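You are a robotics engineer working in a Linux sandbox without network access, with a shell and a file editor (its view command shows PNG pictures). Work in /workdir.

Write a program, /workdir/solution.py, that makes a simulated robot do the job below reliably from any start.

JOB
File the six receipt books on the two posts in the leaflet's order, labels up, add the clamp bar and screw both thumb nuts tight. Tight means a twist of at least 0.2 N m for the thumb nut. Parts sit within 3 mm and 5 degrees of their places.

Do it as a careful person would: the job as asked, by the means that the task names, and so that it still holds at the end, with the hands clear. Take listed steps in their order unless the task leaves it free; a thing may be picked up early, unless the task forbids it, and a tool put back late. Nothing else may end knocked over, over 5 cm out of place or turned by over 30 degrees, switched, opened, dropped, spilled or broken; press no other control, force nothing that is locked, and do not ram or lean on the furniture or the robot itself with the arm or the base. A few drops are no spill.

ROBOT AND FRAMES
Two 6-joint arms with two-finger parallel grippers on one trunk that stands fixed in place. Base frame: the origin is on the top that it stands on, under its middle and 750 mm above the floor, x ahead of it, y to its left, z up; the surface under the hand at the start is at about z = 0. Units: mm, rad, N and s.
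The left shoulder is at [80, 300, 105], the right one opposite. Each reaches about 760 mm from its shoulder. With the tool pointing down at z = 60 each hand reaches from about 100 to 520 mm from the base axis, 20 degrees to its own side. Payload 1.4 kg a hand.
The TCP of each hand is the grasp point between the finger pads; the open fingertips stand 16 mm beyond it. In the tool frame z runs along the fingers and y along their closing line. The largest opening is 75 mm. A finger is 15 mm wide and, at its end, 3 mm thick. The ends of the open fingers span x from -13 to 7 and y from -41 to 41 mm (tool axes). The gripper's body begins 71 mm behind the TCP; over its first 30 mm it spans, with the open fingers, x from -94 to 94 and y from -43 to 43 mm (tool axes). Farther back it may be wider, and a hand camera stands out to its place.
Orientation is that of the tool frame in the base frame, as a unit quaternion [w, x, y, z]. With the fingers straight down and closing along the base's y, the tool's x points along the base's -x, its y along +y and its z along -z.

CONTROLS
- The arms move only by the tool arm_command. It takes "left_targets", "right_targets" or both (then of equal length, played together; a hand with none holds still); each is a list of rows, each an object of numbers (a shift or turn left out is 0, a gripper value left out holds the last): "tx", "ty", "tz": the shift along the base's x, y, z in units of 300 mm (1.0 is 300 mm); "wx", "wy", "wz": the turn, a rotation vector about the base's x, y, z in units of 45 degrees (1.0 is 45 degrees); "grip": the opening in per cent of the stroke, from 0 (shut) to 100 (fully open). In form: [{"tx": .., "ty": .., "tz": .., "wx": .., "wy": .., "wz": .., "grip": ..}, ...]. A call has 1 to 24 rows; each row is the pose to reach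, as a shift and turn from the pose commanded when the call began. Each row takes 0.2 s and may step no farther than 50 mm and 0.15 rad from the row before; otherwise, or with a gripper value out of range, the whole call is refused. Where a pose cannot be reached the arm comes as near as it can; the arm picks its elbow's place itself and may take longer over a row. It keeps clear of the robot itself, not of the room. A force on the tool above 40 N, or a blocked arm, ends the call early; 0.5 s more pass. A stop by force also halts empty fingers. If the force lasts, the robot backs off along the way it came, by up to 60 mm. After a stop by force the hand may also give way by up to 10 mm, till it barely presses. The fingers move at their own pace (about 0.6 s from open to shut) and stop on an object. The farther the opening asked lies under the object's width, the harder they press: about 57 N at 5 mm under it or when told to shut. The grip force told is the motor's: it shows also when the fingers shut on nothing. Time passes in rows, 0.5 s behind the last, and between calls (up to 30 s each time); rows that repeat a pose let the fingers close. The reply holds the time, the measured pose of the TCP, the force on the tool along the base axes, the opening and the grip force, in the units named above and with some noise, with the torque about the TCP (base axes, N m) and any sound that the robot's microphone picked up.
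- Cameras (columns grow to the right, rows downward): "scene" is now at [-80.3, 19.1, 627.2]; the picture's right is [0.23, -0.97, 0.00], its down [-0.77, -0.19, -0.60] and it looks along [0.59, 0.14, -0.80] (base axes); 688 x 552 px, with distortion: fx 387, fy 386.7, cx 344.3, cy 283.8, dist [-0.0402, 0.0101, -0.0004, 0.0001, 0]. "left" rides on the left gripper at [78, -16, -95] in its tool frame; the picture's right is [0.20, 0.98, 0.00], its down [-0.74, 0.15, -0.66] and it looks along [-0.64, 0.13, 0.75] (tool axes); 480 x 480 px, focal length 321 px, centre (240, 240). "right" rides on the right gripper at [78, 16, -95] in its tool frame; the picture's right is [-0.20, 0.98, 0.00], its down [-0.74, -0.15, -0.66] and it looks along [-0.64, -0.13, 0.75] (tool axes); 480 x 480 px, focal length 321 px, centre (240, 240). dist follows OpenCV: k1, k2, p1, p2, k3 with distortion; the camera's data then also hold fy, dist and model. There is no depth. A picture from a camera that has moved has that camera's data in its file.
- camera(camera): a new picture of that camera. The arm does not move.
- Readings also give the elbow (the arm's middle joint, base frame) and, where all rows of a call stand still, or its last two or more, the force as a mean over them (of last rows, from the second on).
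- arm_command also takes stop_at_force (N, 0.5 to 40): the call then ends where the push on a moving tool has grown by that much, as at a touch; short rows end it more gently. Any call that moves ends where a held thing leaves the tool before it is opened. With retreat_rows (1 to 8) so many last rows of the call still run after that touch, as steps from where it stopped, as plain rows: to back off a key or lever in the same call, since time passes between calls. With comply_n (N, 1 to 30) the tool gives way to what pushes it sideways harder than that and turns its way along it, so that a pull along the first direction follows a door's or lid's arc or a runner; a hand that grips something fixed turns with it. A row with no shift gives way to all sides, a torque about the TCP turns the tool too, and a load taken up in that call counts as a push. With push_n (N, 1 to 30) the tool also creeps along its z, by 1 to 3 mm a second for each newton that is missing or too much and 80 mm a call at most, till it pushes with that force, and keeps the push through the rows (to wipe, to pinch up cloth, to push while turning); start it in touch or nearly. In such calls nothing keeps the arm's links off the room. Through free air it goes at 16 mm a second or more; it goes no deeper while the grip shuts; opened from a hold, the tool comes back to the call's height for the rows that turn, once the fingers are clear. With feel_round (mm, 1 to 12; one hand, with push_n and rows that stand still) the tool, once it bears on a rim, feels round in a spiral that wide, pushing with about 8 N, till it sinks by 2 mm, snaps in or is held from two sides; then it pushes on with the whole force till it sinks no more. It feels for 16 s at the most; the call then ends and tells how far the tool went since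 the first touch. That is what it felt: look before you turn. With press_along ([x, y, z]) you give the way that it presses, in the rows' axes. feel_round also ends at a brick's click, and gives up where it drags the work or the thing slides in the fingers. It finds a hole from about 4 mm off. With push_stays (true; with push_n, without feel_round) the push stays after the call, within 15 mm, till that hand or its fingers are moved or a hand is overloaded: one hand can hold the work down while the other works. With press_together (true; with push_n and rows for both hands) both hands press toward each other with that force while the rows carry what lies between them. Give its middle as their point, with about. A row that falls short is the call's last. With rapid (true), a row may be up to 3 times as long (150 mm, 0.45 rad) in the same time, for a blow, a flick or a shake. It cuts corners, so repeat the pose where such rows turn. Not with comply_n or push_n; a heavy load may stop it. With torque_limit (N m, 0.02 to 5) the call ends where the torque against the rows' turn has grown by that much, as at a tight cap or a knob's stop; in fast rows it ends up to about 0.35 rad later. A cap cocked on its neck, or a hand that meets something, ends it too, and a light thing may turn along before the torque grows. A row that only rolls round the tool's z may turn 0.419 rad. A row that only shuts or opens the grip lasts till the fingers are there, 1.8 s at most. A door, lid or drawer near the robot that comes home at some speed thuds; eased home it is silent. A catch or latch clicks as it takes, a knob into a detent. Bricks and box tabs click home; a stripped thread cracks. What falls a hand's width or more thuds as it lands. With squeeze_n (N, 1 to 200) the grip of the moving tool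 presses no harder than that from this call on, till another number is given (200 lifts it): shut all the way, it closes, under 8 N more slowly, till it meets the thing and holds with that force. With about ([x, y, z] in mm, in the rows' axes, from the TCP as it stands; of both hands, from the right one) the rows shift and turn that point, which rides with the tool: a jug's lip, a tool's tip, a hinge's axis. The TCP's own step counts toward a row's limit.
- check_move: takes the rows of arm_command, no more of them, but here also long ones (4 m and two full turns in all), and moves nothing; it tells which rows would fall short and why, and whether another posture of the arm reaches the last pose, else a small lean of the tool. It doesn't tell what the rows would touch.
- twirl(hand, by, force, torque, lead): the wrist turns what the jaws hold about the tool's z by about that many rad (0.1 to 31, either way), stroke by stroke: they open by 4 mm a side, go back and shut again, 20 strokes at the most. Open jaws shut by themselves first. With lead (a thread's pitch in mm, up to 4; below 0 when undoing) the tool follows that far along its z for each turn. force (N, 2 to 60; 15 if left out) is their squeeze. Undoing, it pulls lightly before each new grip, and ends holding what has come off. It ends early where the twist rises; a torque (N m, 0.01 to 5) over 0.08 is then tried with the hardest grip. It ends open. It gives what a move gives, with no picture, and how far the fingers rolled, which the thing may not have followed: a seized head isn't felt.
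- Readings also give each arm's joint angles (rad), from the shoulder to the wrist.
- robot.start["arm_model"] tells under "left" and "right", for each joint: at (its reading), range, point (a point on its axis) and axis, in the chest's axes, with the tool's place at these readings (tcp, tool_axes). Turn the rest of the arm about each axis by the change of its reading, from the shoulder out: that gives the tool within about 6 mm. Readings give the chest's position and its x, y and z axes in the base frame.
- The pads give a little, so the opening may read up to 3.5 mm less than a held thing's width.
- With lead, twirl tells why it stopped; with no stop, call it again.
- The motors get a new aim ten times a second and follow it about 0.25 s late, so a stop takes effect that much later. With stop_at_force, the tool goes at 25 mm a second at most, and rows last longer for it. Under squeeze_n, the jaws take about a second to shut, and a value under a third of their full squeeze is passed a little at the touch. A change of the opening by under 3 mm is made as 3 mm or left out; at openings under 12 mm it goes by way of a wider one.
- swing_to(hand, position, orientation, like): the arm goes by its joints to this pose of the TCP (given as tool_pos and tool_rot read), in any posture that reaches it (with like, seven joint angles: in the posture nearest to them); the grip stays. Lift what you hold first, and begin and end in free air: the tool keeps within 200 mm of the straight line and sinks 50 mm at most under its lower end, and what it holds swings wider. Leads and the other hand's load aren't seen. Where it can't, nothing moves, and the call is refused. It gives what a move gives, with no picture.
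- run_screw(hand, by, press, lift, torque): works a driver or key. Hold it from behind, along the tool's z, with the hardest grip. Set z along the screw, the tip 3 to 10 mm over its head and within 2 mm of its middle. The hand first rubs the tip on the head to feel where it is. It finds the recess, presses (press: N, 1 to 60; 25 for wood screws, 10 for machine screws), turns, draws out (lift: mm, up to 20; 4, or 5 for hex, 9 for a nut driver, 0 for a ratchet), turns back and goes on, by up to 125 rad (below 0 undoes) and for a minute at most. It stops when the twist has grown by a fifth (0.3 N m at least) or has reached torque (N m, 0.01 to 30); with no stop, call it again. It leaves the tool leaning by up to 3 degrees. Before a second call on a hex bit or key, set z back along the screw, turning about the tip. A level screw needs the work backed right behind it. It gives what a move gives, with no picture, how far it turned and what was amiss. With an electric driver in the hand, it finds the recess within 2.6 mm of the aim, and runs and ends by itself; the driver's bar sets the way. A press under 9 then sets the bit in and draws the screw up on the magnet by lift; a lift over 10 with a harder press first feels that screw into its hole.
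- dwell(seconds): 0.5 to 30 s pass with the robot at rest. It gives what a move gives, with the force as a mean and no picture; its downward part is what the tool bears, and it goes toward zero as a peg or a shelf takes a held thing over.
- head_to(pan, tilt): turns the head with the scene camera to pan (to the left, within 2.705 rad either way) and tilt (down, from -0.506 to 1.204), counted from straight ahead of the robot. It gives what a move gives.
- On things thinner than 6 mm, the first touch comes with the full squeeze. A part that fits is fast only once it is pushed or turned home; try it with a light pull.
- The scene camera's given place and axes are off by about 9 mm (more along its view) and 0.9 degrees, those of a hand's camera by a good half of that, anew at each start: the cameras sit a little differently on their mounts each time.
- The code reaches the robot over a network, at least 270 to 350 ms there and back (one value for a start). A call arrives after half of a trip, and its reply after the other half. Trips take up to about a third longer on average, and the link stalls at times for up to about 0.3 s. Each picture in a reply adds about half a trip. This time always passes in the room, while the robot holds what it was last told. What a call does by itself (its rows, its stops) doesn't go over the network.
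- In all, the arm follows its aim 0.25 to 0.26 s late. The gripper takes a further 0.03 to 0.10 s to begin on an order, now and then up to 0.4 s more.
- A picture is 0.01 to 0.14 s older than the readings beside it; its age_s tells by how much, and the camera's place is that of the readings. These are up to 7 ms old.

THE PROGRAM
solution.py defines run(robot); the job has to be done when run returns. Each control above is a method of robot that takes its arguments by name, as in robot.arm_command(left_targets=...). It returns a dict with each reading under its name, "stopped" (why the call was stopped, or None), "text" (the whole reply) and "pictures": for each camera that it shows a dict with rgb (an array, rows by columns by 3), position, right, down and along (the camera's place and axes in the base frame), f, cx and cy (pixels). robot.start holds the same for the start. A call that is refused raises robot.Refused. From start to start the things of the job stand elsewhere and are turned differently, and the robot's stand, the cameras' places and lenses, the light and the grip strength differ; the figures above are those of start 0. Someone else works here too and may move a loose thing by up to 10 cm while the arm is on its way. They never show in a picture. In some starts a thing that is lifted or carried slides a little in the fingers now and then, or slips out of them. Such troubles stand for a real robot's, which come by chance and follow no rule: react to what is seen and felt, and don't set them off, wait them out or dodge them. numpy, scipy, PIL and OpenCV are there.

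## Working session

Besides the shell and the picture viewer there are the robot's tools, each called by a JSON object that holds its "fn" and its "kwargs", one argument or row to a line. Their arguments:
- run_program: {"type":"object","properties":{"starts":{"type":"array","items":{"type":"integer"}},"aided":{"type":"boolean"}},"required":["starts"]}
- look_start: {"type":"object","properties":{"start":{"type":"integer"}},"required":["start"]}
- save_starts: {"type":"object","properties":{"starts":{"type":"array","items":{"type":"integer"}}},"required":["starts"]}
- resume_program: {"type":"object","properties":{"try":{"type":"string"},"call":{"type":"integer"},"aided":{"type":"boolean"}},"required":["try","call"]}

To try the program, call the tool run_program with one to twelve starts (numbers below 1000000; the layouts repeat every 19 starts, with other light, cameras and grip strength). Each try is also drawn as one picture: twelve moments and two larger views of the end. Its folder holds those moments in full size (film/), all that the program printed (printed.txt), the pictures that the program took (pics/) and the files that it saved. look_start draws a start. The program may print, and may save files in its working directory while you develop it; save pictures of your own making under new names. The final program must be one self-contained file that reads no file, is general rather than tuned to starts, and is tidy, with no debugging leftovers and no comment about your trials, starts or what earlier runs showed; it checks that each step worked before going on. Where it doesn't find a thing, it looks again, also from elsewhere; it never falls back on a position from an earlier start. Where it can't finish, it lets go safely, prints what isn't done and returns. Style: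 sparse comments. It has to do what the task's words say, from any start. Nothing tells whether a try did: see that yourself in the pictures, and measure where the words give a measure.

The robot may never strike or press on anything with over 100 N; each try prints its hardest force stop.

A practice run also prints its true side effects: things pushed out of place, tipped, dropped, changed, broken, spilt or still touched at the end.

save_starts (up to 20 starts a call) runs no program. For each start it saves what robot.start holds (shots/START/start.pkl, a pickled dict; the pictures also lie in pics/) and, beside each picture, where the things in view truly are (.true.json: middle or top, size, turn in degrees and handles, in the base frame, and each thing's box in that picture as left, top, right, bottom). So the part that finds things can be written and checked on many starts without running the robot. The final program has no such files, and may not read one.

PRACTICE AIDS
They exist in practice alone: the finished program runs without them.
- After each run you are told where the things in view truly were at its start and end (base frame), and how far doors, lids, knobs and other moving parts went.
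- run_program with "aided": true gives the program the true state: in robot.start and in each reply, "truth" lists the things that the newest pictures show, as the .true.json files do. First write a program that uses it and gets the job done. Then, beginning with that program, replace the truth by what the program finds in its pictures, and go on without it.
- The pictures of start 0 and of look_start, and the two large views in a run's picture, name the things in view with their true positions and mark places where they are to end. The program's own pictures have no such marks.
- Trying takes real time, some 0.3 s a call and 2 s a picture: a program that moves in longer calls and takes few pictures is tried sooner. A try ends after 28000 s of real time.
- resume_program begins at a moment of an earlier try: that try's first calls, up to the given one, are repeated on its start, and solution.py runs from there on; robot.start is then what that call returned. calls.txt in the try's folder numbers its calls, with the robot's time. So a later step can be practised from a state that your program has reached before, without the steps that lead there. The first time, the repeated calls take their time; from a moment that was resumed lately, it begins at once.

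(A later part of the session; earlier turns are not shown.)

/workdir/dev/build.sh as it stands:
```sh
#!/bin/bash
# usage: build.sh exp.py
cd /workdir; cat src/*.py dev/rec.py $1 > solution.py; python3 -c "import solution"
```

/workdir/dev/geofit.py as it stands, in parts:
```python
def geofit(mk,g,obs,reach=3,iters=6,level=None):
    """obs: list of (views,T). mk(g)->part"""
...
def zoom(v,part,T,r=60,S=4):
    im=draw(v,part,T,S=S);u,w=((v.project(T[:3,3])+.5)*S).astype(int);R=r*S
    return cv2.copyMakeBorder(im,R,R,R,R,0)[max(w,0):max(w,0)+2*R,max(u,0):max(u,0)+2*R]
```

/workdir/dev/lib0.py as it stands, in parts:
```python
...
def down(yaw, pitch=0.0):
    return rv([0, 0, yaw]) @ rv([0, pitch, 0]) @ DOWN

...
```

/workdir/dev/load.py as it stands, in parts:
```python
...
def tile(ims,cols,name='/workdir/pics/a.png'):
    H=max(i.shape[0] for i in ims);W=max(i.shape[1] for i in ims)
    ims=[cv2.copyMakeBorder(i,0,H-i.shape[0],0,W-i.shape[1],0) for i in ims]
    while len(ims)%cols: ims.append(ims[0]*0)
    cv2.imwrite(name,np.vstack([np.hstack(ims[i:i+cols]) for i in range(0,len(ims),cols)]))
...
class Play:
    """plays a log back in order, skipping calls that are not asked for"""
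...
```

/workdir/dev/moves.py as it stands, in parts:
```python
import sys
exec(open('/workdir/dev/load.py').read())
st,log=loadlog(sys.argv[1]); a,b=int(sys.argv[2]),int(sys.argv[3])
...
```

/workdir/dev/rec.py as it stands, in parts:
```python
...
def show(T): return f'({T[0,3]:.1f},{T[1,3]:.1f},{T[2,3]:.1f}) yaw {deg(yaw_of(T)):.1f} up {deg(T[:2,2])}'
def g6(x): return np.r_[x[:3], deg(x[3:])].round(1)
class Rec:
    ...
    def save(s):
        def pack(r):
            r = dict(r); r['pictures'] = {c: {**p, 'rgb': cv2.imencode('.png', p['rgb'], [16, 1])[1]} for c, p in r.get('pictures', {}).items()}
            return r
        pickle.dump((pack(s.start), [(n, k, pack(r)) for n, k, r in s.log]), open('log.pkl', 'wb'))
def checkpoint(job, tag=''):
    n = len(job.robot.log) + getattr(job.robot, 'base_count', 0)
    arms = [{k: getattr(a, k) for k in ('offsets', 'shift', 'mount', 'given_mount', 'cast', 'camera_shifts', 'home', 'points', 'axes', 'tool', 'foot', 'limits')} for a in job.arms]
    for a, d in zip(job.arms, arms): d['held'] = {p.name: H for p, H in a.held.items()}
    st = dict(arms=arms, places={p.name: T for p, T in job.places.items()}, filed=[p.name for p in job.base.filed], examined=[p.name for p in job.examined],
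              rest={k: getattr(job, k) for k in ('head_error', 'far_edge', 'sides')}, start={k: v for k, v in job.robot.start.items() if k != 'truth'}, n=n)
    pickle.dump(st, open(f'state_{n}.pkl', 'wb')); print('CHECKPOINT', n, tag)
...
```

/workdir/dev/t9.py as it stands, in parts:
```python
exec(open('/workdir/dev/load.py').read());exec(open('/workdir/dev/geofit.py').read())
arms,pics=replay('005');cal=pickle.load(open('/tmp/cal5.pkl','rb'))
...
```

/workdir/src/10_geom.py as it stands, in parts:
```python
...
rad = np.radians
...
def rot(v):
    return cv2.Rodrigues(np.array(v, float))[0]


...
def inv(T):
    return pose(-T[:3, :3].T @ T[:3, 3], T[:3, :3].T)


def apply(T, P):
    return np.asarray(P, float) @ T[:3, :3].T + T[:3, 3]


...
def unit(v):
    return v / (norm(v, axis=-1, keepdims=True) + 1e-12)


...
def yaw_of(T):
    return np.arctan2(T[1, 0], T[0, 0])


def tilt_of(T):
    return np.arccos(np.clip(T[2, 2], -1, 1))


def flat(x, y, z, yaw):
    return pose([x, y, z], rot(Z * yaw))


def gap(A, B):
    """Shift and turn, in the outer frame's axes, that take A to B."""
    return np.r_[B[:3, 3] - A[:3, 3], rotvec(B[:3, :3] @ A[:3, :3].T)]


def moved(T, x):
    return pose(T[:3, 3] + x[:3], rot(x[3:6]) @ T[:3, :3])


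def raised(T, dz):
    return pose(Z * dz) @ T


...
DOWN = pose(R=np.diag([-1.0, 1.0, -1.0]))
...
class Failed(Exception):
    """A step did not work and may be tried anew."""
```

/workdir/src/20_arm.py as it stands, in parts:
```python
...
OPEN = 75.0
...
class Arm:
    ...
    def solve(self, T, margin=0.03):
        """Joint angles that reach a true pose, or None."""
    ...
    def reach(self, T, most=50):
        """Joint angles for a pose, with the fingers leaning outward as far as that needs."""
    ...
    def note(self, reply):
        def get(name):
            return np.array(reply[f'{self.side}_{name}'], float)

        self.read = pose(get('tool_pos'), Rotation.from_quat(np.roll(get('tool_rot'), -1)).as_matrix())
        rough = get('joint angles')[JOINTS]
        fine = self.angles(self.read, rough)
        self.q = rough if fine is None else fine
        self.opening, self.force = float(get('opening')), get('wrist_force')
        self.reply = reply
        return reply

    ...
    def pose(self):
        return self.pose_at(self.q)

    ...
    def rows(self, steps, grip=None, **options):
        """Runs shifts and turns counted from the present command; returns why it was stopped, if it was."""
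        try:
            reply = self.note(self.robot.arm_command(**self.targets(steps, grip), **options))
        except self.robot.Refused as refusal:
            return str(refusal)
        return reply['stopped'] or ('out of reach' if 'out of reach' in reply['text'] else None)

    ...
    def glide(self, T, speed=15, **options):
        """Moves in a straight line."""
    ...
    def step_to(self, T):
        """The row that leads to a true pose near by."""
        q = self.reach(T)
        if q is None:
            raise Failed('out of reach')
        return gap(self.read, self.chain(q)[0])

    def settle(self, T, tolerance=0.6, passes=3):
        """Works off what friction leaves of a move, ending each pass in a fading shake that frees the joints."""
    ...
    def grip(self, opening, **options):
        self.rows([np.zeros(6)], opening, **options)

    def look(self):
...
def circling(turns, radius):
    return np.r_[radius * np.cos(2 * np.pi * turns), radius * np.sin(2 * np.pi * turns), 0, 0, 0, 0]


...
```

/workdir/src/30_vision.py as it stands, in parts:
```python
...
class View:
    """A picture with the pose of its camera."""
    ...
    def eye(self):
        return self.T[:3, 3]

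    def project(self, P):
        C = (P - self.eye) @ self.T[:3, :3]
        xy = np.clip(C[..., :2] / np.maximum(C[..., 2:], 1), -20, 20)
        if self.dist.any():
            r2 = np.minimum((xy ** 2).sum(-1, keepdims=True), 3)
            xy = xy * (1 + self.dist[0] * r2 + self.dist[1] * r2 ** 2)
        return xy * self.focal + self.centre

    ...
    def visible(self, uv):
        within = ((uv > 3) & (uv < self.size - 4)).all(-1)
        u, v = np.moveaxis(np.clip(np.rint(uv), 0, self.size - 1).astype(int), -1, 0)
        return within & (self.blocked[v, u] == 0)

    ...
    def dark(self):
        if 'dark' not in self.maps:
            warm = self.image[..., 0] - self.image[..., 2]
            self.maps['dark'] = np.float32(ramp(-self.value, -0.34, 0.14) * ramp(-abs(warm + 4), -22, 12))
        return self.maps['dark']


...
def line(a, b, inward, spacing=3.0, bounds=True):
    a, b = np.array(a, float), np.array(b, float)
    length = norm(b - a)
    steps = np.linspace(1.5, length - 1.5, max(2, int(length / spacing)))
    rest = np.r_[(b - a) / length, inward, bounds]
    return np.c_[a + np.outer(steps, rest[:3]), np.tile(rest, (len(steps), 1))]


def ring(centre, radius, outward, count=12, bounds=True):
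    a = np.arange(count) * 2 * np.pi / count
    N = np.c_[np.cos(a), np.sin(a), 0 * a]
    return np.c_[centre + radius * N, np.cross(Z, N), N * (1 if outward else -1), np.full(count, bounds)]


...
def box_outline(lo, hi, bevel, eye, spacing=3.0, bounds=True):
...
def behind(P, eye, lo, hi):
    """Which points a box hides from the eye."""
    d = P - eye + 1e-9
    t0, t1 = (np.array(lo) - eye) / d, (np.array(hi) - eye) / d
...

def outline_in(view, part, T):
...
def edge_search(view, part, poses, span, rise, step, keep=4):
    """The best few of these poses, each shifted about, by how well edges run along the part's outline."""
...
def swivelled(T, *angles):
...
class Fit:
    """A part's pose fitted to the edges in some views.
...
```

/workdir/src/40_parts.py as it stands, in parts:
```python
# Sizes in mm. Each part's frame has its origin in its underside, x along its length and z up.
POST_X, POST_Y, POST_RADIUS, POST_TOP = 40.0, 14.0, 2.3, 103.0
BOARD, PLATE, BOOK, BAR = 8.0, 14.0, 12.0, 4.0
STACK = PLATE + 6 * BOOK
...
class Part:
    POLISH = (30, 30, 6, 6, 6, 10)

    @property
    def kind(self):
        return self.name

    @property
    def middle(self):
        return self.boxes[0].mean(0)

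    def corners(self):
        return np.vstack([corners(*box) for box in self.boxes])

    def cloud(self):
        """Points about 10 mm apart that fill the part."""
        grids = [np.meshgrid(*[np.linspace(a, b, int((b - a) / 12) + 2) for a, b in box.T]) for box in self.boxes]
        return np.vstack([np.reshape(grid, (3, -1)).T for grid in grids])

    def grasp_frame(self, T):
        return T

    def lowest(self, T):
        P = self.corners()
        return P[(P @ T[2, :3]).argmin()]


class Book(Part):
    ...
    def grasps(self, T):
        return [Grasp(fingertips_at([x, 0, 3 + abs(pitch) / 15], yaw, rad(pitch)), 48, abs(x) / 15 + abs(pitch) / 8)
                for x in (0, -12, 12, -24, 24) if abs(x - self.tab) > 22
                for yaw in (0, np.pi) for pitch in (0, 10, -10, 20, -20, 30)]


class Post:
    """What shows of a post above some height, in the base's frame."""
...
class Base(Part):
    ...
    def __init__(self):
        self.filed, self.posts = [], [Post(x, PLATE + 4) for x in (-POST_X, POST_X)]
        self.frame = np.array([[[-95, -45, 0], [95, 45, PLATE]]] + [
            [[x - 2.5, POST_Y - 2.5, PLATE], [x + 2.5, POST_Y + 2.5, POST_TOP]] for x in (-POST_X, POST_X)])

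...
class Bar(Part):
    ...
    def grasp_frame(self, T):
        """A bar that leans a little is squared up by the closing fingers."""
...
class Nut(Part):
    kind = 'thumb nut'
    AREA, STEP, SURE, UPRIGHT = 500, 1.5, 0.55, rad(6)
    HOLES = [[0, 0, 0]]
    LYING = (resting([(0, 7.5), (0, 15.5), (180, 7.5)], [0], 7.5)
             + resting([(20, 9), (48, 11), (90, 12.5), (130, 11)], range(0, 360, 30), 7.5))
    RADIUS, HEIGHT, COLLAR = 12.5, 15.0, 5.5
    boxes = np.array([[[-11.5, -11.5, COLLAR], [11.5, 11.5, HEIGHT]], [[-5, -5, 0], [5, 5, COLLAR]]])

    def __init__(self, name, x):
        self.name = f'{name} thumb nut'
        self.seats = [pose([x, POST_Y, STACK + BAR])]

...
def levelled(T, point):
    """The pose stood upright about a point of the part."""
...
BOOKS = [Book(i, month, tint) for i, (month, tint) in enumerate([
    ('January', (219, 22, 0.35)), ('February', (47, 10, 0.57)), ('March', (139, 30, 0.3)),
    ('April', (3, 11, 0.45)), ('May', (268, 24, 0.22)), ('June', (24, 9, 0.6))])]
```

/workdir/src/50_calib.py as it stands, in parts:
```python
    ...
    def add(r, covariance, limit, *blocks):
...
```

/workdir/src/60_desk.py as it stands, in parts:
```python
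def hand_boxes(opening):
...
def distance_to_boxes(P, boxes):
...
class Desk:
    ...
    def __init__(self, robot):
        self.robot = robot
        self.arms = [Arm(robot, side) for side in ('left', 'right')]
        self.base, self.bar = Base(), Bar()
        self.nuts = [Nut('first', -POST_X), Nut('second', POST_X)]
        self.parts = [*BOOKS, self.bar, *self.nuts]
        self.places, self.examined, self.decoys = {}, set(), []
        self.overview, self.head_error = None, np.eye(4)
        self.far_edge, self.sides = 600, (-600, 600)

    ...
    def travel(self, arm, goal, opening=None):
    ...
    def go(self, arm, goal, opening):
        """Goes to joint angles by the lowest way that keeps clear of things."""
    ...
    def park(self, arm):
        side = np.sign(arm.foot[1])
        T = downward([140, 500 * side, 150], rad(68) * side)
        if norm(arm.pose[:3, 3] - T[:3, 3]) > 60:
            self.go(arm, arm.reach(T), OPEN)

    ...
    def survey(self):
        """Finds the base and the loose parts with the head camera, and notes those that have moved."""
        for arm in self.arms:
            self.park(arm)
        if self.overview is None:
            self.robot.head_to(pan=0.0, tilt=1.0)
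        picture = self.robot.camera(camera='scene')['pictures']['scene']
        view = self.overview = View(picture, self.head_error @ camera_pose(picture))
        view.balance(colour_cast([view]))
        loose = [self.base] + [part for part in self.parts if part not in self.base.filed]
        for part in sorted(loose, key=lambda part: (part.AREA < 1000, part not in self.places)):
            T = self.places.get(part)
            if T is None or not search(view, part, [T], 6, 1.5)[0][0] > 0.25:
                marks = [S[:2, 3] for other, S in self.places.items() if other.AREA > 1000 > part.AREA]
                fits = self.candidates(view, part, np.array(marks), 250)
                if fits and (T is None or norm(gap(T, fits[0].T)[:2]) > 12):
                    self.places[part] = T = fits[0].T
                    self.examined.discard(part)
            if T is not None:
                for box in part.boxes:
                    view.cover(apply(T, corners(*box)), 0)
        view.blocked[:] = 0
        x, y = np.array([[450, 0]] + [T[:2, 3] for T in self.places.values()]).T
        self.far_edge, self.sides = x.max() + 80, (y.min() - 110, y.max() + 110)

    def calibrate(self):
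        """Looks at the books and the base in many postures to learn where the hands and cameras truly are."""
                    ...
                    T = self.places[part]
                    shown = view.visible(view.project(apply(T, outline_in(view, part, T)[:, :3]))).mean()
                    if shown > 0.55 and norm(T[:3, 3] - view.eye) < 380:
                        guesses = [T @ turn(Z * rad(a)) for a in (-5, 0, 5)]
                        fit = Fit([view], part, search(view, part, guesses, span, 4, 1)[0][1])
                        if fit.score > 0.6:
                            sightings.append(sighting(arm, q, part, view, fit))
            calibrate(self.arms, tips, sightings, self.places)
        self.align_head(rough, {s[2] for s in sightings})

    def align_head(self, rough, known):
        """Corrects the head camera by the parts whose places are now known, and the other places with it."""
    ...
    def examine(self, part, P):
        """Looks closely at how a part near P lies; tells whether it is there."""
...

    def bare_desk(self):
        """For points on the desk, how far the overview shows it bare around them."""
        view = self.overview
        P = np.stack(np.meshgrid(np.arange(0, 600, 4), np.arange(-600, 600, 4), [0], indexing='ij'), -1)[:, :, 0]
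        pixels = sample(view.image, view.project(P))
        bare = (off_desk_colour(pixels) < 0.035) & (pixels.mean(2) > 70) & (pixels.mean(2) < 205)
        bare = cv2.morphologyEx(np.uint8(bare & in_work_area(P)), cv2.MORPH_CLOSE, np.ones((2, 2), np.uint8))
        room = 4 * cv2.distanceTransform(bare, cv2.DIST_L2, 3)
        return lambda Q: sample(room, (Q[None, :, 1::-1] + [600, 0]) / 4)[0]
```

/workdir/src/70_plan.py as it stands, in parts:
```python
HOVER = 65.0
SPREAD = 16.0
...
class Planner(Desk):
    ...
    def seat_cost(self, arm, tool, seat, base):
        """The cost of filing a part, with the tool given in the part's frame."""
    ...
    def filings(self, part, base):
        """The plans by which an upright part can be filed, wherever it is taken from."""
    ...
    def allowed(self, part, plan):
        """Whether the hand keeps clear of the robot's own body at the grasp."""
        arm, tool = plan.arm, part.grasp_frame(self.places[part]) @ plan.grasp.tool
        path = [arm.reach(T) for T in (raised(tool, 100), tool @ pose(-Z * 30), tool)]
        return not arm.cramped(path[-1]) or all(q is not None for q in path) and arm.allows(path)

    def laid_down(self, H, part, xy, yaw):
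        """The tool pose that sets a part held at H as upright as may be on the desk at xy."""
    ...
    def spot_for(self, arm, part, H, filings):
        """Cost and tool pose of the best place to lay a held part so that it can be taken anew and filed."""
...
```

```bash
cd /workdir && python3 - <<'E'
def sub(f,a,b,n=1):
    s=open(f).read(); assert a in s,(f,a); open(f,'w').write(s.replace(a,b) if n==0 else s.replace(a,b,n))
f='src/40_parts.py'
sub(f,"40.0, 14.0, 2.3, 103.0","40.0, 14.0, 2.2, 103.0")
sub(f,"8.0, 14.0, 12.0, 4.0","8.0, 16.0, 12.0, 4.0")
sub(f,"[[[-95, -45, 0], [95, 45, PLATE]]]","[[[-94.8, -44.7, 2], [94.8, 44.7, PLATE]]]")
sub(f,'''    def grasp_frame(self, T):
        return T

    def lowest''','''    def grasp_frame(self, T):
        return levelled(T, self.middle) if tilt_of(T) < rad(self.LEVEL) else T

    def lowest''')
sub(f,'''    def grasp_frame(self, T):
        return levelled(T, self.middle) if tilt_of(T) < rad(6) else T

''','')
sub(f,"    POLISH = (30, 30, 6, 6, 6, 10)\n","    POLISH, LEVEL = (30, 30, 6, 6, 6, 10), 4\n")
sub(f,"    HOLES = [[0, 0, 0]]\n","    HOLES, LEVEL = [[0, 0, 0]], 6\n")
sub(f,'''48, abs(x) / 15 + abs(pitch) / 8)
                for x in (0, -12, 12, -24, 24) if''','''48, abs(x) / 15 + abs(pitch) / 8,
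                      abs(x) < 30)
                for x in (0, -12, 12, -24, 24, -50, 50) if''')
f='src/20_arm.py'
sub(f,"self.opening, self.force = float(get('opening')), get('wrist_force')","self.opening, self.squeeze, self.force = float(get('opening')), float(get('grasp_force')), get('wrist_force')")
f='src/70_plan.py'
sub(f,'''        path = [arm.reach(T) for T in (raised(tool, 100), tool @ pose(-Z * 30), tool)]
''','''        tool = pose(8 * unit(np.r_[arm.foot - tool[:2, 3], 0])) @ tool
        path = [arm.reach(tool @ pose(-Z * back)) for back in (HOVER, 30, 0)]
''')
f='src/60_desk.py'
sub(f,"        self.align_head(rough, {s[2] for s in sightings})\n","        self.examined = {s[2] for s in sightings}\n        self.align_head(rough, self.examined)\n")
sub(f,"            self.go(arm, arm.reach(T), OPEN)","            self.go(arm, arm.reach(T), None if arm.held else OPEN)")
sub(f,"        loose = [self.base] + [part for part in self.parts if part not in self.base.filed]\n","        busy = self.base.filed + [part for arm in self.arms for part in arm.held]\n        loose = [self.base] + [part for part in self.parts if part not in busy]\n")
sub(f,'''    def bare_desk(self):''','''    def locate(self, part):
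        """Makes sure that it is known how a loose part lies."""
        self.decoys = []
        for _ in range(3):
            if part in self.examined:
                return
            if part in self.places:
                P = apply(self.places[part], part.middle)
                if self.examine(part, P):
                    return
                self.decoys.append((part, self.places.pop(part)[:2, 3]))
            self.survey()
        self.decoys = []
        spots = np.array(list(itertools.product((200, 340, 470), range(-420, 421, 140), [12])), float)
        for P in sorted(spots, key=lambda P: norm(P[:2] - self.last_seen.get(part, [400, 0]))):
            if self.sides[0] < P[1] < self.sides[1] and self.examine(part, P):
                return
        raise Failed('it is nowhere to be seen')

    def bare_desk(self):''')
sub(f,"self.places, self.examined, self.decoys = {}, set(), []","self.places, self.examined, self.decoys, self.last_seen = {}, set(), [], {}")
E
cat > src/80_job.py <<'E'


SQUEEZE = 40.0


class Hands(Planner):
    """Takes parts, and lays them down."""

    def refit(self, arm, part, span):
        """Looks at a part that lies about where it is thought to, and notes its pose."""
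        view, T = self.look(arm), self.places[part]
        starts = edge_search(view, part, swivelled(T, -3, 0, 3), span, span, 1.0 if span < 8 else 2.0, 3)
        fit = max((Fit([view], part, start, (5, 3, 2, 2), T, part.POLISH) for start in starts),
                  key=lambda fit: fit.score, default=None)
        print('   refit', part.name, *(fit and (round(fit.score, 2), fit.count, g6(gap(T, fit.T))) or ()))
        if not fit or fit.score < part.SURE:
            self.examined.discard(part)
            raise Failed('it is not where it was')
        self.places[part] = fit.T

    def pick(self, part, plan):
        arm, grasp = plan.arm, plan.grasp

        def tool(back):
            return part.grasp_frame(self.places[part]) @ grasp.tool @ pose(-Z * back)

        self.travel(arm, arm.reach(tool(HOVER)), OPEN)
        self.refit(arm, part, 12)
        arm.glide(tool(30), 20)
        self.refit(arm, part, 3)
        arm.glide(tool(24), grip=min(OPEN, grasp.width + SPREAD))
        arm.glide(tool(3), 10)
        arm.settle(tool(0), 0.8, 2)
        print('   at grasp', g6(gap(arm.pose, tool(0))))
        self.examined.discard(part)
        arm.grip(0, squeeze_n=SQUEEZE)
        print('   opening', arm.opening, arm.squeeze)
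        if not grasp.width - 5 < arm.opening < grasp.width + 3:
            raise Failed('the fingers missed it')
        arm.held = {part: inv(grasp.tool) if grasp.fits else inv(tool(0)) @ self.places[part]}
        self.last_seen[part] = self.places.pop(part)[:2, 3]
        arm.glide(raised(arm.pose, 35), 10)
        return self.check_hold(arm, part)

    def check_hold(self, arm, part):
        """Looks how the part sits in the fingers; returns the view."""
        view, T = self.look(arm), arm.pose @ arm.held[part]
        fit = Fit([view], part, T, (8, 5, 3, 2, 2), sigma=(8, 8, 8, 6, 6, 6))
        if fit.score < 0.7:
            turned = [moved(T, np.r_[0, 0, 0, arm.pose[:3, 1] * rad(angle)]) for angle in range(-15, 16, 5)]
            fit = max([fit] + [Fit([view], part, start, (5, 3, 2, 2), sigma=(8, 8, 8, 6, 6, 6))
                               for start in edge_search(view, part, turned, 8, 8, 1.0)], key=lambda fit: fit.score)
        H = inv(arm.pose) @ fit.T
        print('   hold', round(fit.score, 2), fit.count, g6(gap(arm.held[part], H)), arm.opening, arm.squeeze)
        if fit.score < part.SURE or arm.squeeze < 5:
            raise Failed('it slipped')
        arm.held[part], view.solids[part] = H, fit.T
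        return view

    def lay_down(self, arm, part, tool):
        H = arm.held[part]
        tool = self.laid_down(H, part, apply(tool @ H, part.middle)[:2], yaw_of(tool @ DOWN))
        self.travel(arm, arm.reach(raised(tool, 35)))
        arm.glide(raised(tool, 6), 10)
        arm.glide(raised(tool, -4), 3)
        print('   laid', g6(gap(tool, arm.pose)), arm.force)
        T = levelled(arm.pose @ H, part.middle)
        arm.grip(arm.opening + SPREAD)
        arm.held, self.places[part] = {}, raised(T, -T[2, 3])
        if isinstance(part, Book):
            self.examined.add(part)
        arm.glide(arm.pose @ pose(-Z * 40), 15)

    def fetch(self, part):
        """Takes a part so that it can be filed; returns the arm and its view of the part."""
        for _ in range(4):
            self.locate(part)
            t0 = time.process_time()
            plan = self.plan(part)
            print(part.name, show(self.places[part]), plan.arm.side, round(plan.cost, 1), plan.grasp.tool[:3, 3], plan.grasp.tool[:3, 2], 'spot', plan.spot is not None and plan.spot[:3, 3], round(time.process_time() - t0, 1))
            view = self.pick(part, plan)
            if plan.spot is None:
                return plan.arm, view
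            self.lay_down(plan.arm, part, plan.spot)
        raise Failed('it cannot be taken so that it fits')

    def withdraw(self, arm):
        """Lets go of what is not held fast and rises clear of the posts."""
        if arm.squeeze < 5 or arm.opening < 2:
            for part in arm.held:
                self.last_seen[part] = arm.pose[:2, 3]
            arm.held = {}
        try:
            if not arm.held:
                arm.grip(arm.opening + SPREAD)
            if arm.pose[2, 3] < 140:
                arm.glide(raised(arm.pose, 145 - arm.pose[2, 3]))
        except Failed:
            arm.rows([np.r_[0, 0, 10 * k, 0, 0, 0] for k in range(1, 5)])

    def recover(self):
        """Frees the hands after a mishap and looks the desk over anew."""
        for arm in self.arms:
            self.withdraw(arm)
        self.survey()
        for arm in self.arms:
            for part, H in list(arm.held.items()):
                tool = self.spot_for(arm, part, H, self.filings(part, self.places[self.base]))[1]
                if tool is None:
                    raise Failed('there is no room to lay it down')
                self.lay_down(arm, part, tool)


class Job(Hands):

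    def sight_shift(self, arm, view, part, seat):
        """How far beside its seat to hold the part so that the posts' tips show."""
        H, base = arm.held[part], self.places[self.base]
        tool = base @ raised(seat, POST_TOP + 8 - seat[2, 3]) @ inv(H)
        options = []
        for radius, angle in itertools.product((20, 30, 40, 55, 70), range(0, 360, 30)):
            shift = base[:3, :3] @ rot(Z * rad(angle)) @ X * radius
            if arm.solve(pose(shift) @ tool) is not None:
                counts = []
                for slack in (0.8, 1.1):
                    T = arm.pose @ inv(pose(shift * slack) @ tool) @ base
                    E = outline_in(view, self.base, T)
                    E = E[view.visible(view.project(apply(T, E[:, :3]))) & (E[:, 2] > POST_TOP - 12)]
                    counts += [(norm(E[:, :2] - P[:2], axis=1) < 5).sum() for P in apply(seat, part.HOLES)]
                options.append((min(counts) + 0.3 * np.mean(counts) - radius / 10, shift))
        if not options:
            raise Failed('the posts are out of reach')
        return max(options, key=lambda option: option[0])[1]

    def fit_base(self, view):
        """The base's pose as this view shows it."""
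        T, fits = self.places[self.base], []
        for angles, span, rise, step in (((0,), 7, 6, 1.0), ((-4, -2, 0, 2, 4), 18, 9, 1.5)):
            fits += [Fit([view], self.base, start, (4, 3, 2, 2), prior=T, sigma=(15, 15, 5, 1, 1, 3))
                     for start in edge_search(view, self.base, swivelled(T, *angles), span, rise, step)]
            fit = max(fits, key=lambda fit: fit.score, default=None)
            print('   base', round(fit.score, 2), fit.count, g6(gap(T, fit.T)), np.sqrt(np.diag(np.linalg.inv(fit.information + 1e-6 * np.eye(6))))[:3])
            if fit and fit.score > 0.66:
                break
        if not fit or fit.score < self.base.SURE:
            self.examined.discard(self.base)
            raise Failed('the base is not where it was')
        self.places[self.base] = flat(*fit.T[:2, 3], 0, yaw_of(fit.T))
        return fit.T

    def line_up(self, arm, part, view, seat):
        """Brings a held part just over its posts; returns the base's pose."""
        def tool(base, z):
            return base @ raised(seat, z - seat[2, 3]) @ inv(arm.held[part])

        beside = pose(self.sight_shift(arm, view, part, seat))
        print('   shift', beside[:3, 3])
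        self.travel(arm, arm.reach(beside @ tool(self.places[self.base], POST_TOP + 22)))
        arm.settle(beside @ tool(self.places[self.base], POST_TOP + 9), passes=1)
        base = self.fit_base(self.check_hold(arm, part))
        arm.settle(tool(base, POST_TOP + 4), 0.5)
        return base

    def posts_through(self, view, part, T, height):
        """How clearly both posts stand out of the holes of a part at T, that high above the base's underside."""
        base = T @ inv(part.seats[0]) @ pose(Z * (part.seats[0][2, 3] - height))
        scores = []
        for x in (-POST_X, POST_X):
            post = Post(x, height + part.THICK + 2)
            fits = [Fit([view], post, start, (2, 2), prior=base, sigma=(0.7, 0.7, 2, 1, 1, 0.1))
                    for start in edge_search(view, post, [base], 1.5, 3, 0.5, 2)]
            scores.append(max([(round(float(fit.score), 2), fit.count) for fit in fits], default=0))
        return scores

    def thread(self, arm, part, view):
        seat = min(part.seats, key=lambda S: self.seat_cost(arm, inv(arm.held[part]), S, self.places[self.base]))

        def tool(z):
            return base @ raised(seat, z - seat[2, 3]) @ inv(arm.held[part])

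        def height():
            return apply(inv(base) @ arm.pose @ arm.held[part], part.HOLES)[:, 2]

        def miss():
            return g6(gap(raised(seat, -seat[2, 3]), inv(base) @ arm.pose @ arm.held[part]))

        base = self.line_up(arm, part, view, seat)
        print('   above', miss())
        step = arm.step_to(tool(POST_TOP - 8))
        arm.rows([step * (k + 1) / 24 + circling(k / 5, min(2.0, k / 3, (23 - k) / 2)) for k in range(24)])
        print('   in', miss(), arm.force)
        if height().max() > POST_TOP - 3:
            arm.rows([np.zeros(6)] * 2, push_n=8, feel_round=4, press_along=[0, 0, -1])
            print('   FELT', miss(), arm.force, arm.reply['text'][-400:])
            self.check_hold(arm, part)
            if height().max() > POST_TOP - 3:
                raise Failed('it did not go on')
        arm.glide(tool(max(min(POST_TOP - 28, height().min()), seat[2, 3] + 1)), 6)
        view = self.check_hold(arm, part)
        print('   through', miss(), arm.force, self.posts_through(view, part, arm.pose @ arm.held[part], height().mean()))
        posts = apply(base, [[x, POST_Y, POST_TOP] for x in (-POST_X, POST_X)])
        low = seat[2, 3] - 2
        while distance_to_boxes(apply(inv(tool(low)), posts), hand_boxes(OPEN)[-1:]) < 3:
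            low += 1
        arm.glide(tool(low), 8)
        print('   down', low, miss(), arm.force)
        arm.grip(arm.opening + 14)
        arm.held = {}
        arm.glide(raised(arm.pose, POST_TOP + 10 - low))
        view = self.look(arm)
        view.solids = {self.base: base}
        fit = Fit([view], part, base @ seat)
        self.base.filed.append(part)
        print('   seated', round(fit.score, 2), g6(gap(seat, inv(base) @ fit.T)))

    def file(self, part):
        for attempt in range(5):
            try:
                if attempt:
                    self.recover()
                arm, view = self.fetch(part)
                return self.thread(arm, part, view)
            except Failed as failure:
                print('FAILED', part.name, failure)
        raise Failed(f'the {part.name} is not filed')
E
cat > /tmp/exp.py <<'E'
def run(robot):
    robot = Rec(robot)
    try:
        job = Job(robot)
        job.survey(); job.calibrate(); checkpoint(job, 'cal')
        for part in BOOKS + [job.bar]:
            job.file(part); checkpoint(job, part.name)
        arm, view = job.fetch(job.nuts[0])
        base = job.line_up(arm, job.nuts[0], view, job.nuts[0].seats[0]); checkpoint(job, 'nut')
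        print(base.tolist())
    except Exception:
        traceback.print_exc(file=__import__('sys').stdout)
    finally:
        robot.save()
E
dev/build.sh /tmp/exp.py
```

```text
(no output)
```

{"fn": "run_program", "kwargs": {
  "starts": [28],
  "aided": true
}}

```text
start 28: the program ran to its end; ended at 662 s after 311 calls; force stops 0; side effects: rf bar is still touched; picture: runs/016_start28/film.png
truly, at the start (base frame, mm): post file base middle [318.0, 107.0, 51.0], turned -3.0 degrees; january receipt book middle [310.0, -156.0, 14.0], turned -79.0 degrees; february receipt book middle [355.0, 367.0, 14.0], turned 101.0 degrees; march receipt book middle [160.0, 254.0, 14.0], turned -88.0 degrees; april receipt book middle [226.0, -169.0, 14.0], turned -82.0 degrees; may receipt book middle [237.0, 317.0, 14.0], turned 95.0 degrees; june receipt book middle [392.0, -144.0, 14.0], turned -83.0 degrees; clamp bar middle [440.0, 350.0, 18.0], turned -90.0 degrees; thumb nut middle [445.0, -275.0, 8.0], turned 33.0 degrees; thumb nut middle [463.0, -97.0, 16.0], turned 84.0 degrees; left receipt board middle [310.0, 350.0, 4.0], turned -90.0 degrees; ballpoint pen middle [271.0, -320.0, 4.0], turned -172.0 degrees; right receipt board middle [327.0, -154.0, 4.0], turned -81.0 degrees; tape roll middle [655.0, 385.0, 24.0], turned 180.0 degrees; receipt file leaflet middle [633.0, 108.0, 133.0], turned -88.0 degrees; file cover middle [519.0, -591.0, 44.0], turned to -0.0 degrees (shut 0.0, open 178.0)
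truly, at the end (base frame, mm): post file base middle [318.0, 107.0, 51.0], turned -3.0 degrees; january receipt book middle [317.0, 105.0, 22.0], turned -3.0 degrees; february receipt book middle [318.0, 104.0, 34.0], turned -3.0 degrees; march receipt book middle [318.0, 104.0, 46.0], turned -3.0 degrees; april receipt book middle [318.0, 105.0, 58.0], turned -3.0 degrees; may receipt book middle [318.0, 104.0, 70.0], turned -3.0 degrees; june receipt book middle [318.0, 104.0, 82.0], turned -3.0 degrees; clamp bar middle [439.0, 349.0, 18.0], turned -90.0 degrees; thumb nut middle [445.0, -275.0, 8.0], turned 33.0 degrees; thumb nut middle [463.0, -97.0, 16.0], turned 84.0 degrees; left receipt board middle [310.0, 350.0, 4.0], turned -90.0 degrees; tape roll middle [655.0, 385.0, 24.0], turned 180.0 degrees; ballpoint pen middle [271.0, -320.0, 4.0], turned -172.0 degrees; receipt file leaflet middle [633.0, 108.0, 133.0], turned -88.0 degrees; file cover middle [426.0, -666.0, 119.0], turned to -0.0 degrees (shut 0.0, open 178.0); lever arch file middle [425.0, -665.0, 83.0], turned -144.0 degrees
truly, parts that move: file cover turns from 0 (shut) to 178 (open) degrees: -0 at the start, -0 to -0 on the way, -0 at the end; file cover turns from 0 (shut) to 178 (open) degrees: -0 at the start, -0 to -0 on the way, -0 at the end; file cover turns from 0 (shut) to 178 (open) degrees: -0 at the start, -0 to -0 on the way, -0 at the end
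 -0.3]
   at grasp [ 0.4 -0.5  1.3 -0.1 -0.1  0.1]
   opening 17.0 34.9
FAILED clamp bar the fingers missed it
      guess [0.81 0.61] (442.6,349.6,6.1) yaw 90.3 up [ 0.28 -3.83] [-0.6 -0.5  2.9 -4.1 -0.7 -0.7]
      guess [0.44 0.65] (452.3,347.0,16.9) yaw -90.6 up [-57.23   0.55] [  1.9   0.2  -2.6  -0.5 -22.    0. ]
      guess [0.4  0.23] (432.5,350.1,3.3) yaw 89.3 up [56.87 -0.95] [ 1.8 -1.   3.   1.5  3.4  0.4]
      guess [0.32 0.65] (452.1,350.1,27.5) yaw -90.7 up [-52.62   4.32] [ -4.1  -1.2   6.6 -13.3  11.   -1. ]
      guess [0.81 0.62] (442.5,349.6,6.4) yaw 90.2 up [ 0.19 -3.62] [-0.7 -0.5  3.  -3.4 -0.4 -0.5]
      guess [0.81 0.62] (442.5,349.6,6.4) yaw 90.2 up [ 0.19 -3.59] [-0.7 -0.5  3.  -3.3 -0.4 -0.5]
      guess [0.81 0.64] (442.5,349.6,6.4) yaw 90.2 up [ 0.19 -3.61] [-0.7 -0.5  3.  -3.3 -0.4 -0.5]
clamp bar (442.2,349.3,7.9) yaw 90.0 up [-0.01 -1.96] left 1.6 [-2.78  0.   23.59] [ 0.17  0.   -0.98] spot False 0.1
   refit clamp bar 0.86 126 [-1.9  3.8 -1.  -0.6  3.9 -0. ]
   refit clamp bar 0.82 126 [-0.3  0.6 -1.3  0.7 -1.3 -0.3]
   at grasp [ 0.2 -0.2  1.1  0.1 -0.3  0.3]
   opening 17.0 35.4
FAILED clamp bar the fingers missed it
      guess [0.78 0.56] (442.6,349.6,5.2) yaw 90.3 up [ 0.19 -4.08] [-0.4 -0.4  3.7 -4.3 -2.4 -0.1]
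      guess [0.44 0.44] (431.1,349.2,9.7) yaw 88.2 up [56.31 -3.01] [ 0.6 -1.9  4.9  9.6 -5.5  2.5]
      guess [0.35 0.58] (454.0,347.6,9.1) yaw -90.1 up [-55.31   3.18] [ 0.8 -0.9 -1.5 -8.1  3.6  1.6]
      guess [0.78 0.62] (442.5,349.5,5.8) yaw 90.2 up [ 0.05 -3.46] [-1.1 -0.4  3.5 -3.8  0.1 -0.8]
      guess [0.77 0.62] (442.5,349.5,5.8) yaw 90.2 up [ 0.06 -3.47] [-1.1 -0.4  3.5 -3.8  0.1 -0.8]
      guess [0.77 0.62] (442.5,349.5,5.8) yaw 90.2 up [ 0.06 -3.47] [-1.1 -0.4  3.5 -3.8  0.1 -0.8]
      guess [0.47 0.47] (452.2,346.5,18.8) yaw -90.8 up [-57.07   0.65] [-0.8  1.1  3.1 12.8 -7.8  3. ]
clamp bar (441.9,349.3,7.6) yaw 89.8 up [ 0.07 -1.58] left 1.6 [-2.78  0.   23.59] [ 0.17  0.   -0.98] spot False 0.1
   refit clamp bar 0.86 126 [-1.7  3.4 -0.9 -0.1  3.6  0. ]
   refit clamp bar 0.81 126 [-0.2  0.7 -1.   0.7 -0.7 -0.2]
   at grasp [ 0.6 -0.3  1.5 -0.1 -0.2 -0.3]
   opening 17.0 34.0
FAILED clamp bar the fingers missed it
Traceback (most recent call last):
  File "solution.py", line 1582, in run
    job.file(part); checkpoint(job, part.name)
    ~~~~~~~~^^^^^^
  File "solution.py", line 1536, in file
    raise Failed(f'the {part.name} is not filed')
<run_path>.Failed: the clamp bar is not filed
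```

```bash
cd /workdir; grep -v "guess\|refit\|at grasp\|opening\|hold\|shift" runs/016_start28/printed.txt | cut -c1-140 | head -50; cat > /tmp/a.py <<'E'
exec(open('/workdir/dev/load.py').read())
exec(open('/workdir/dev/geofit.py').read())
import builtins
j=Job(Play('016_start28'))
P=print; builtins.print=lambda *a,**k:None
j.survey();j.calibrate()
V=[]
old=Job.look
def look(s,arm): v=old(s,arm);V.append(v);return v
Job.look=look
try:
    for p in BOOKS: j.file(p)
    n=len(V)
    j.file(j.bar)
except Exception as e: P(repr(e))
builtins.print=P
T=j.places[j.bar];print(show(T),len(V),n)
tile([zoom(v,j.bar,Fit([v],j.bar,T).T,100,3) for v in V[n:n+4]],2)
E
python3 /tmp/a.py
```

```text
CHECKPOINT 42 cal
January book (311.2,-157.5,7.9) yaw -79.1 up [0.02 0.02] left 2.9 [-5.47  0.   19.37] [ 0.34  0.   -0.94] spot False 0.2
   base 0.86 198 [-0.3  1.6  1.7  0.2  0.2  0.1] [0.59 0.32 0.55]
   above [ -0.3   0.9 106.1   0.2   0.1   0.2]
   in [-0.4 -0.6 97.1  0.3 -0.  -0. ] [ 2.4 -1.1  1.1]
   through [ 0.5 -0.1 75.7  0.  -0.3 -0.1] [ 1.  -1.8  1.7] [(0.67, 15), (0.73, 15)]
   down 25.0 [ 0.5  0.6 25.5  0.1 -0.4  0.1] [-0.4 -0.4  1.2]
   seated 0.99 [-0.7 -0.9  0.5 -0.  -0.1 -0.1]
CHECKPOINT 69 January book
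February book (354.2,367.2,7.9) yaw 101.2 up [ 0.09 -0.05] left 1.5 [-2.78  0.   19.42] [ 0.17  0.   -0.98] spot False 0.2
   base 0.88 196 [ 1.5 -0.9  0.9 -0.4  0.   0.1] [0.26 0.22 0.34]
   above [  0.3  -0.3 107.4  -0.    0.1   0. ]
   in [-0.7  0.3 95.1 -0.   0.2  0. ] [-0.7  0.5 -1.5]
   through [-0.2 -0.6 76.8 -0.1  0.  -0. ] [ 0.3 -0.9  2.8] [(0.93, 15), (0.93, 15)]
   down 26.0 [-0.1  0.2 29.  -0.   0.1  0. ] [ 0.4 -0.6  3.3]
   seated 1.0 [-0.3 -0.5  1.8  0.8  1.1 -0.1]
CHECKPOINT 92 February book
March book (164.6,254.1,11.4) yaw -87.7 up [-0.18  0.37] left 7.9 [24.  0. 19.] [ 0.  0. -1.] spot [212.    19.22  19.  ] 1.2
   laid [-1.   0.4  3.2 -0.   0.  -0.1] [-2.8  4.7  3.1]
March book (198.9,40.7,0.0) yaw -60.0 up [-0. -0.] left 3.3 [ 9.22  0.   19.42] [ 0.17  0.   -0.98] spot False 0.1
   base 0.86 166 [-0.3  0.3  1.4 -0.3  0.3  0.3] [0.29 0.22 0.36]
   above [  0.4   0.2 107.1  -0.1  -0.1   0.1]
   in [-0.5 -0.2 95.4 -0.2 -0.1 -0. ] [ 1.4 -1.8  0.3]
   through [-0.2 -1.  76.8 -0.1 -0.2 -0.1] [ 1.9 -1.7  1.3] [(0.93, 15), (1.0, 15)]
   down 38.0 [ 0.6 -0.2 40.3  0.1 -0.1  0. ] [ 0.8 -1.3  3.3]
   seated 0.99 [-0.3 -0.6  1.1  0.9 -0.1 -0.1]
CHECKPOINT 153 March book
April book (227.4,-170.4,8.1) yaw -82.2 up [-0.04  0.03] left 3.3 [-17.47   0.    19.37] [ 0.34  0.   -0.94] spot False 0.1
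   base 0.93 97 [ 0.5  0.3  0.5 -0.6  0.6 -0.3] [0.33 0.15 0.51]
   above [ -0.1  -0.1 106.7   0.1   0.    0.1]
   in [ -0.5   0.6 102.4  -0.2  -0.4  -0.1] [ 0.4 -1.6  4.5]
   FELT [-1.7  0.  53.1 -0.3 -0.3 -0.2] [-0.8 -0.3 -0.7]  [64.2, -310.1, 369.0]
left joints allow a turn about the tool's z of: [2.793, -1.396]
the left tool went since the first touch: [-1.3, -0.5, -49.4]
chest position: [0.1, 0.2, 105.0]
chest axes: [[1.0, 0.0, 0.0], [0.0, 1.0, 0.0], [0.0, 0.0, 1.0]]
head pan, tilt: [0.0, 0.998]
stopped in row 2 (left hand): it sank and bears again, or is held from two sides; the commanded pose is now the measured one
   through [-0.6 -0.4 53.1 -0.2 -0.3 -0.1] [-6.   2.5 -2.9] [(0.42, 6), (0.84, 37)]
   down 50.0 [-0.6  0.  53.2 -0.1  0.   0. ] [-4.4  0.2  1.5]
   seated 0.97 [-0.5 -0.6  1.6 -0.2  0.2 -0. ]
CHECKPOINT 179 April book
May book (236.5,316.3,7.9) yaw 94.9 up [ 0.05 -0.03] left 1.5 [-2.78  0.   19.42] [ 0.17  0.   -0.98] spot False 0.2
   base 0.87 80 [-1.4 -0.9  0.5 -0.5  0.6  0.1] [0.54 0.33 0.48]
   above [  0.   -1.  107.4  -0.2   0.2   0.2]
   in [-0.6 -0.7 95.3 -0.   0.  -0.2] [1.6 0.1 0. ]
   through [-0.2 -0.6 76.5 -0.3 -0.2 -0.1] [-0.3 -0.4  0.2] [(1.0, 15), (0.87, 15)]
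   down 62.0 [ 0.3  0.2 65.2 -0.2 -0.4 -0. ] [-3.4  1.7 -0.1]
   seated 0.99 [ 0.8  0.1  1.2  1.   0.  -0. ]
CHECKPOINT 204 May book
Failed('the clamp bar is not filed')
(440.0,353.5,5.7) yaw 89.6 up [ 3.04 -2.13] 62 42
```

View /workdir/pics/a.png

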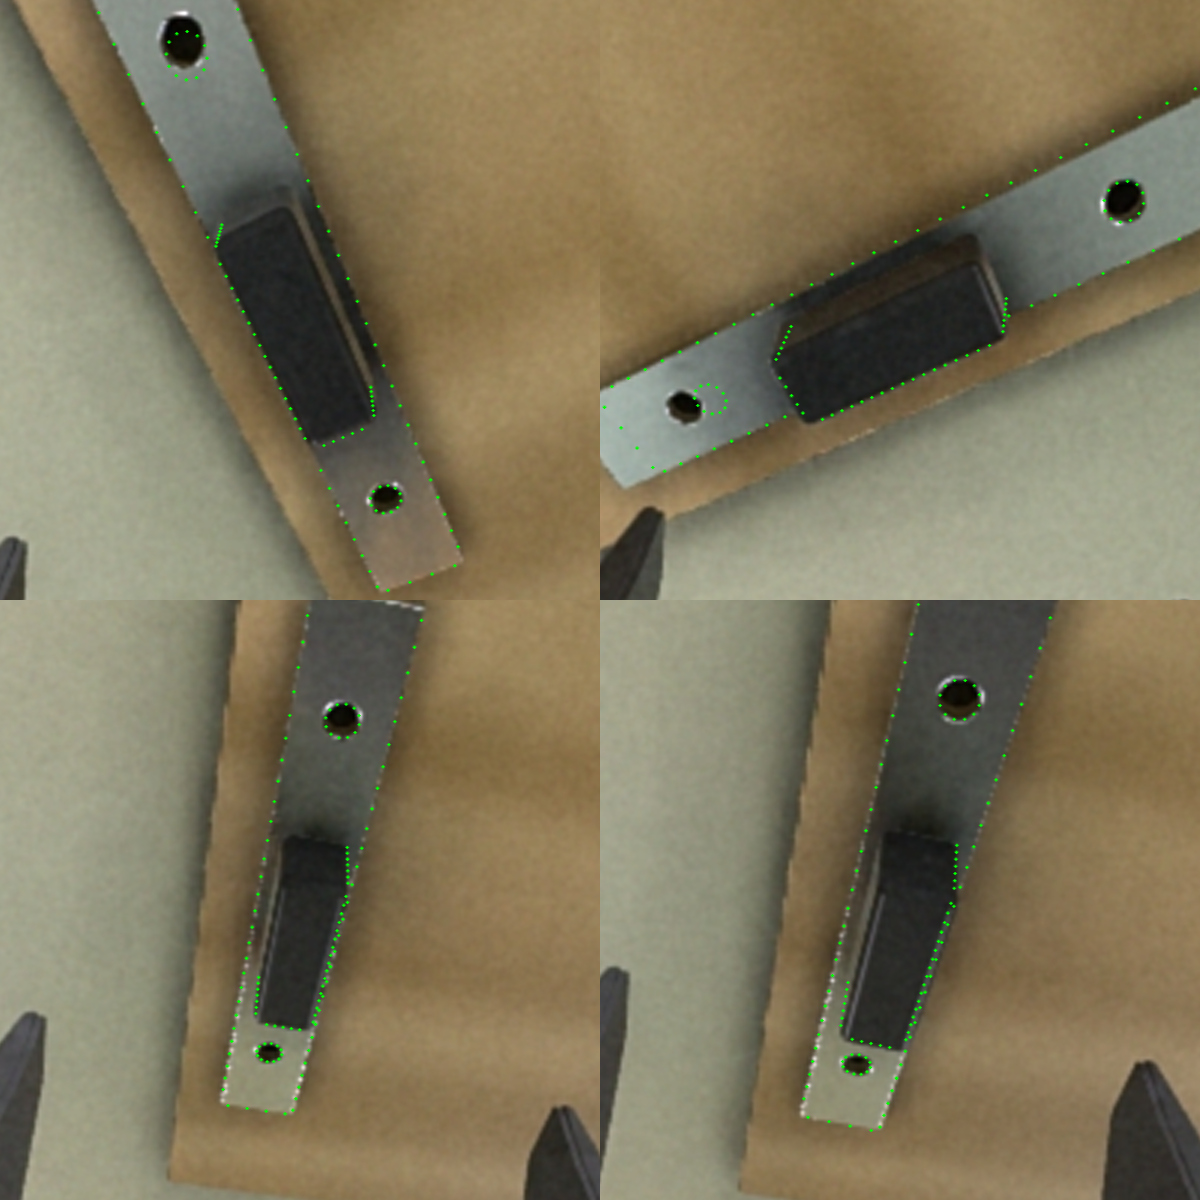

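```bash
cd /workdir/runs && for d in 006_start19 006_start20 006_start21 006_start28 010_start23 010_start25 010_start36 012_start19 015_start38 015_start28 016_start28; do echo $d $(stat -c %y $d/pics/000_scene.png $(ls -t $d/pics/*.png | head -1) $d/state_42.pkl $d/log.pkl $d/film.png 2>/dev/null | cut -c12-19); done; ls -l --time-style=full-iso 016_start28/*.pkl | cut -c30-; nproc; uptime
```

```text
006_start19 00:00:00 00:00:00 22:01:56 00:00:00
006_start20 00:00:00 00:00:00 22:01:57 00:00:00
006_start21 00:00:00 00:00:00 22:02:29 00:00:00
006_start28 00:00:00 00:00:00 22:02:29 00:00:00
010_start23 00:00:00 00:00:00 22:41:22 00:00:00
010_start25 00:00:00 00:00:00 22:41:02 00:00:00
010_start36 00:00:00 00:00:00 22:40:54 00:00:00
012_start19 00:00:00 00:00:00 22:56:16 22:59:12 00:00:00
015_start38 00:00:00 00:00:00 23:18:44 23:21:11 00:00:00
015_start28 00:00:00 00:00:00 23:18:52 23:22:31 00:00:00
016_start28 00:00:00 00:00:00 23:32:01 23:47:40 00:00:00
5868 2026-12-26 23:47:40.764699775 +0000 016_start28/log.pkl
3277 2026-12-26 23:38:44.522089618 +0000 016_start28/state_153.pkl
3499 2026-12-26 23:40:43.107424807 +0000 016_start28/state_179.pkl
3658 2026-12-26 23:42:14.480686012 +0000 016_start28/state_204.pkl
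3816 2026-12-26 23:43:36.124452828 +0000 016_start28/state_226.pkl
2511 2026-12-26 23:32:01.470135883 +0000 016_start28/state_42.pkl
2671 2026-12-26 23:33:59.237926277 +0000 016_start28/state_69.pkl
2831 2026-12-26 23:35:32.274761342 +0000 016_start28/state_92.pkl
2
 23:49:32 up  2:48,  0 users,  load average: 0.39, 0.12, 0.08
```

```bash
cd /workdir && cat > /tmp/b.py <<'E'
exec(open('/workdir/dev/load.py').read())
import builtins
j=Job(Play('016_start28'))
P=print; builtins.print=lambda *a,**k:None
j.survey();j.calibrate()
V=[]
old=Job.look
def look(s,arm): v=old(s,arm);V.append(v);return v
Job.look=look
try:
    for p in BOOKS: j.file(p)
    n=len(V)
    j.file(j.bar)
except Exception as e: P(repr(e))
pickle.dump([(v.__dict__) for v in V[n:n+8]],open('/tmp/barviews.pkl','wb'))
E
python3 /tmp/b.py; cat > /tmp/a.py <<'E'
exec(open('/workdir/dev/load.py').read())
exec(open('/workdir/dev/geofit.py').read())
V=[]
for d in pickle.load(open('/tmp/barviews.pkl','rb')):
    v=View.__new__(View);v.__dict__=d;v.solids={};V.append(v)
class B(Bar):
    def __init__(s,g): s.g=g
    def colour(s,v): return v.dark()
    def outline(s,eye):
        px,py,pz,hx,hr,ax,ay,az,bv=s.g
        plate=np.array([[-px,-py,0],[px,py,pz]]);handle=np.array([[-ax,-ay,pz-bv],[ax,ay,az]])
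        steel=[box_outline(*plate,0.2,eye,4,False)]+[ring([x,0,pz],hr,True,12,False) for x in(-hx,hx)]
        steel=np.vstack(steel);black=box_outline(*handle,bv,eye,2,False)
        black=black[black[:,2]>pz+.5]
        foot=[line([-ax,sy*ay,pz],[ax,sy*ay,pz],-sy*Y,2,False) for sy in(-1,1) if sy*eye[1]>ay]+[line([sx*ax,-ay,pz],[sx*ax,ay,pz],-sx*X,2,False) for sx in(-1,1) if sx*eye[0]>ax]
        return np.vstack([steel[~behind(steel[:,:3],eye,*handle)],black]+foot)
g=[60,9,4,40,3,18,6,20,1]
T=flat(440,350,8,rad(90))
obs=[]
for v in V:
    b=B(g)
    f=max((Fit([v],b,S,(4,3,2,2),T,(10,10,3,2,2,3)) for S in edge_search(v,b,swivelled(T,-1,0,1),5,4,.7,5)),key=lambda f:f.score)
    print(f.score,show(f.T));obs.append(([v],f.T))
g,obs=geofit(B,g,obs,3,5)
for vs,T in obs: print(show(T),Fit(vs,B(g),T,(2,)).score)
tile([zoom(vs[0],B(g),T,110,3) for vs,T in obs[:4]],2)
E
python3 /tmp/a.py
```

```text
Failed('the clamp bar is not filed')
0.7709833 (442.7,349.8,7.7) yaw 90.2 up [ 0.25 -1.83]
0.6881159 (442.7,349.4,9.0) yaw 89.8 up [0.11 0.35]
0.8707078 (440.8,355.4,4.8) yaw 90.1 up [-0.47 -1.43]
0.74289876 (440.3,354.7,5.2) yaw 89.9 up [ 3.14 -2.01]
0.80270165 (441.9,350.1,8.0) yaw 90.1 up [ 0.21 -1.47]
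0.7092002 (442.3,349.1,9.2) yaw 89.6 up [-0.11  0.51]
0.8639073 (440.1,354.8,5.0) yaw 90.1 up [ 3.89 -1.51]
0.73673326 (440.6,354.3,5.4) yaw 89.8 up [ 3.18 -1.9 ]
[59.88  8.94  0.01 39.99  2.93 17.28  5.64 16.07  0.03] 0.2529793545925255
[60.02  8.98 -0.38 40.12  2.94 16.86  5.54 15.73 -0.73] 0.2118692958380439
[59.94  8.97 -0.41 40.07  2.94 16.75  5.47 15.7  -0.7 ] 0.20995204920679775
[59.9   8.97 -0.48 40.04  2.94 16.72  5.48 15.71 -0.67] 0.20827945818723378
[59.86  8.96 -0.46 40.01  2.93 16.7   5.48 15.71 -0.67] 0.21292053952647927
(442.4,349.4,13.9) yaw 90.1 up [ 1.02 -0.56] 0.91895795
(442.3,349.3,14.4) yaw 90.1 up [-0.41 -0.54] 0.86765546
(441.3,352.4,12.6) yaw 90.1 up [-1.84 -0.9 ] 0.9449165
(440.9,352.7,11.9) yaw 90.1 up [ 2.71 -1.21] 0.85091126
(441.6,349.8,13.9) yaw 90.1 up [ 0.92 -0.53] 0.7975623
(441.9,349.0,14.5) yaw 90.0 up [-0.7  -0.61] 0.8770137
(440.9,352.1,12.4) yaw 90.1 up [ 3.04 -1.02] 0.9117753
(441.1,352.3,11.9) yaw 90.0 up [ 2.57 -1.26] 0.8586387
```

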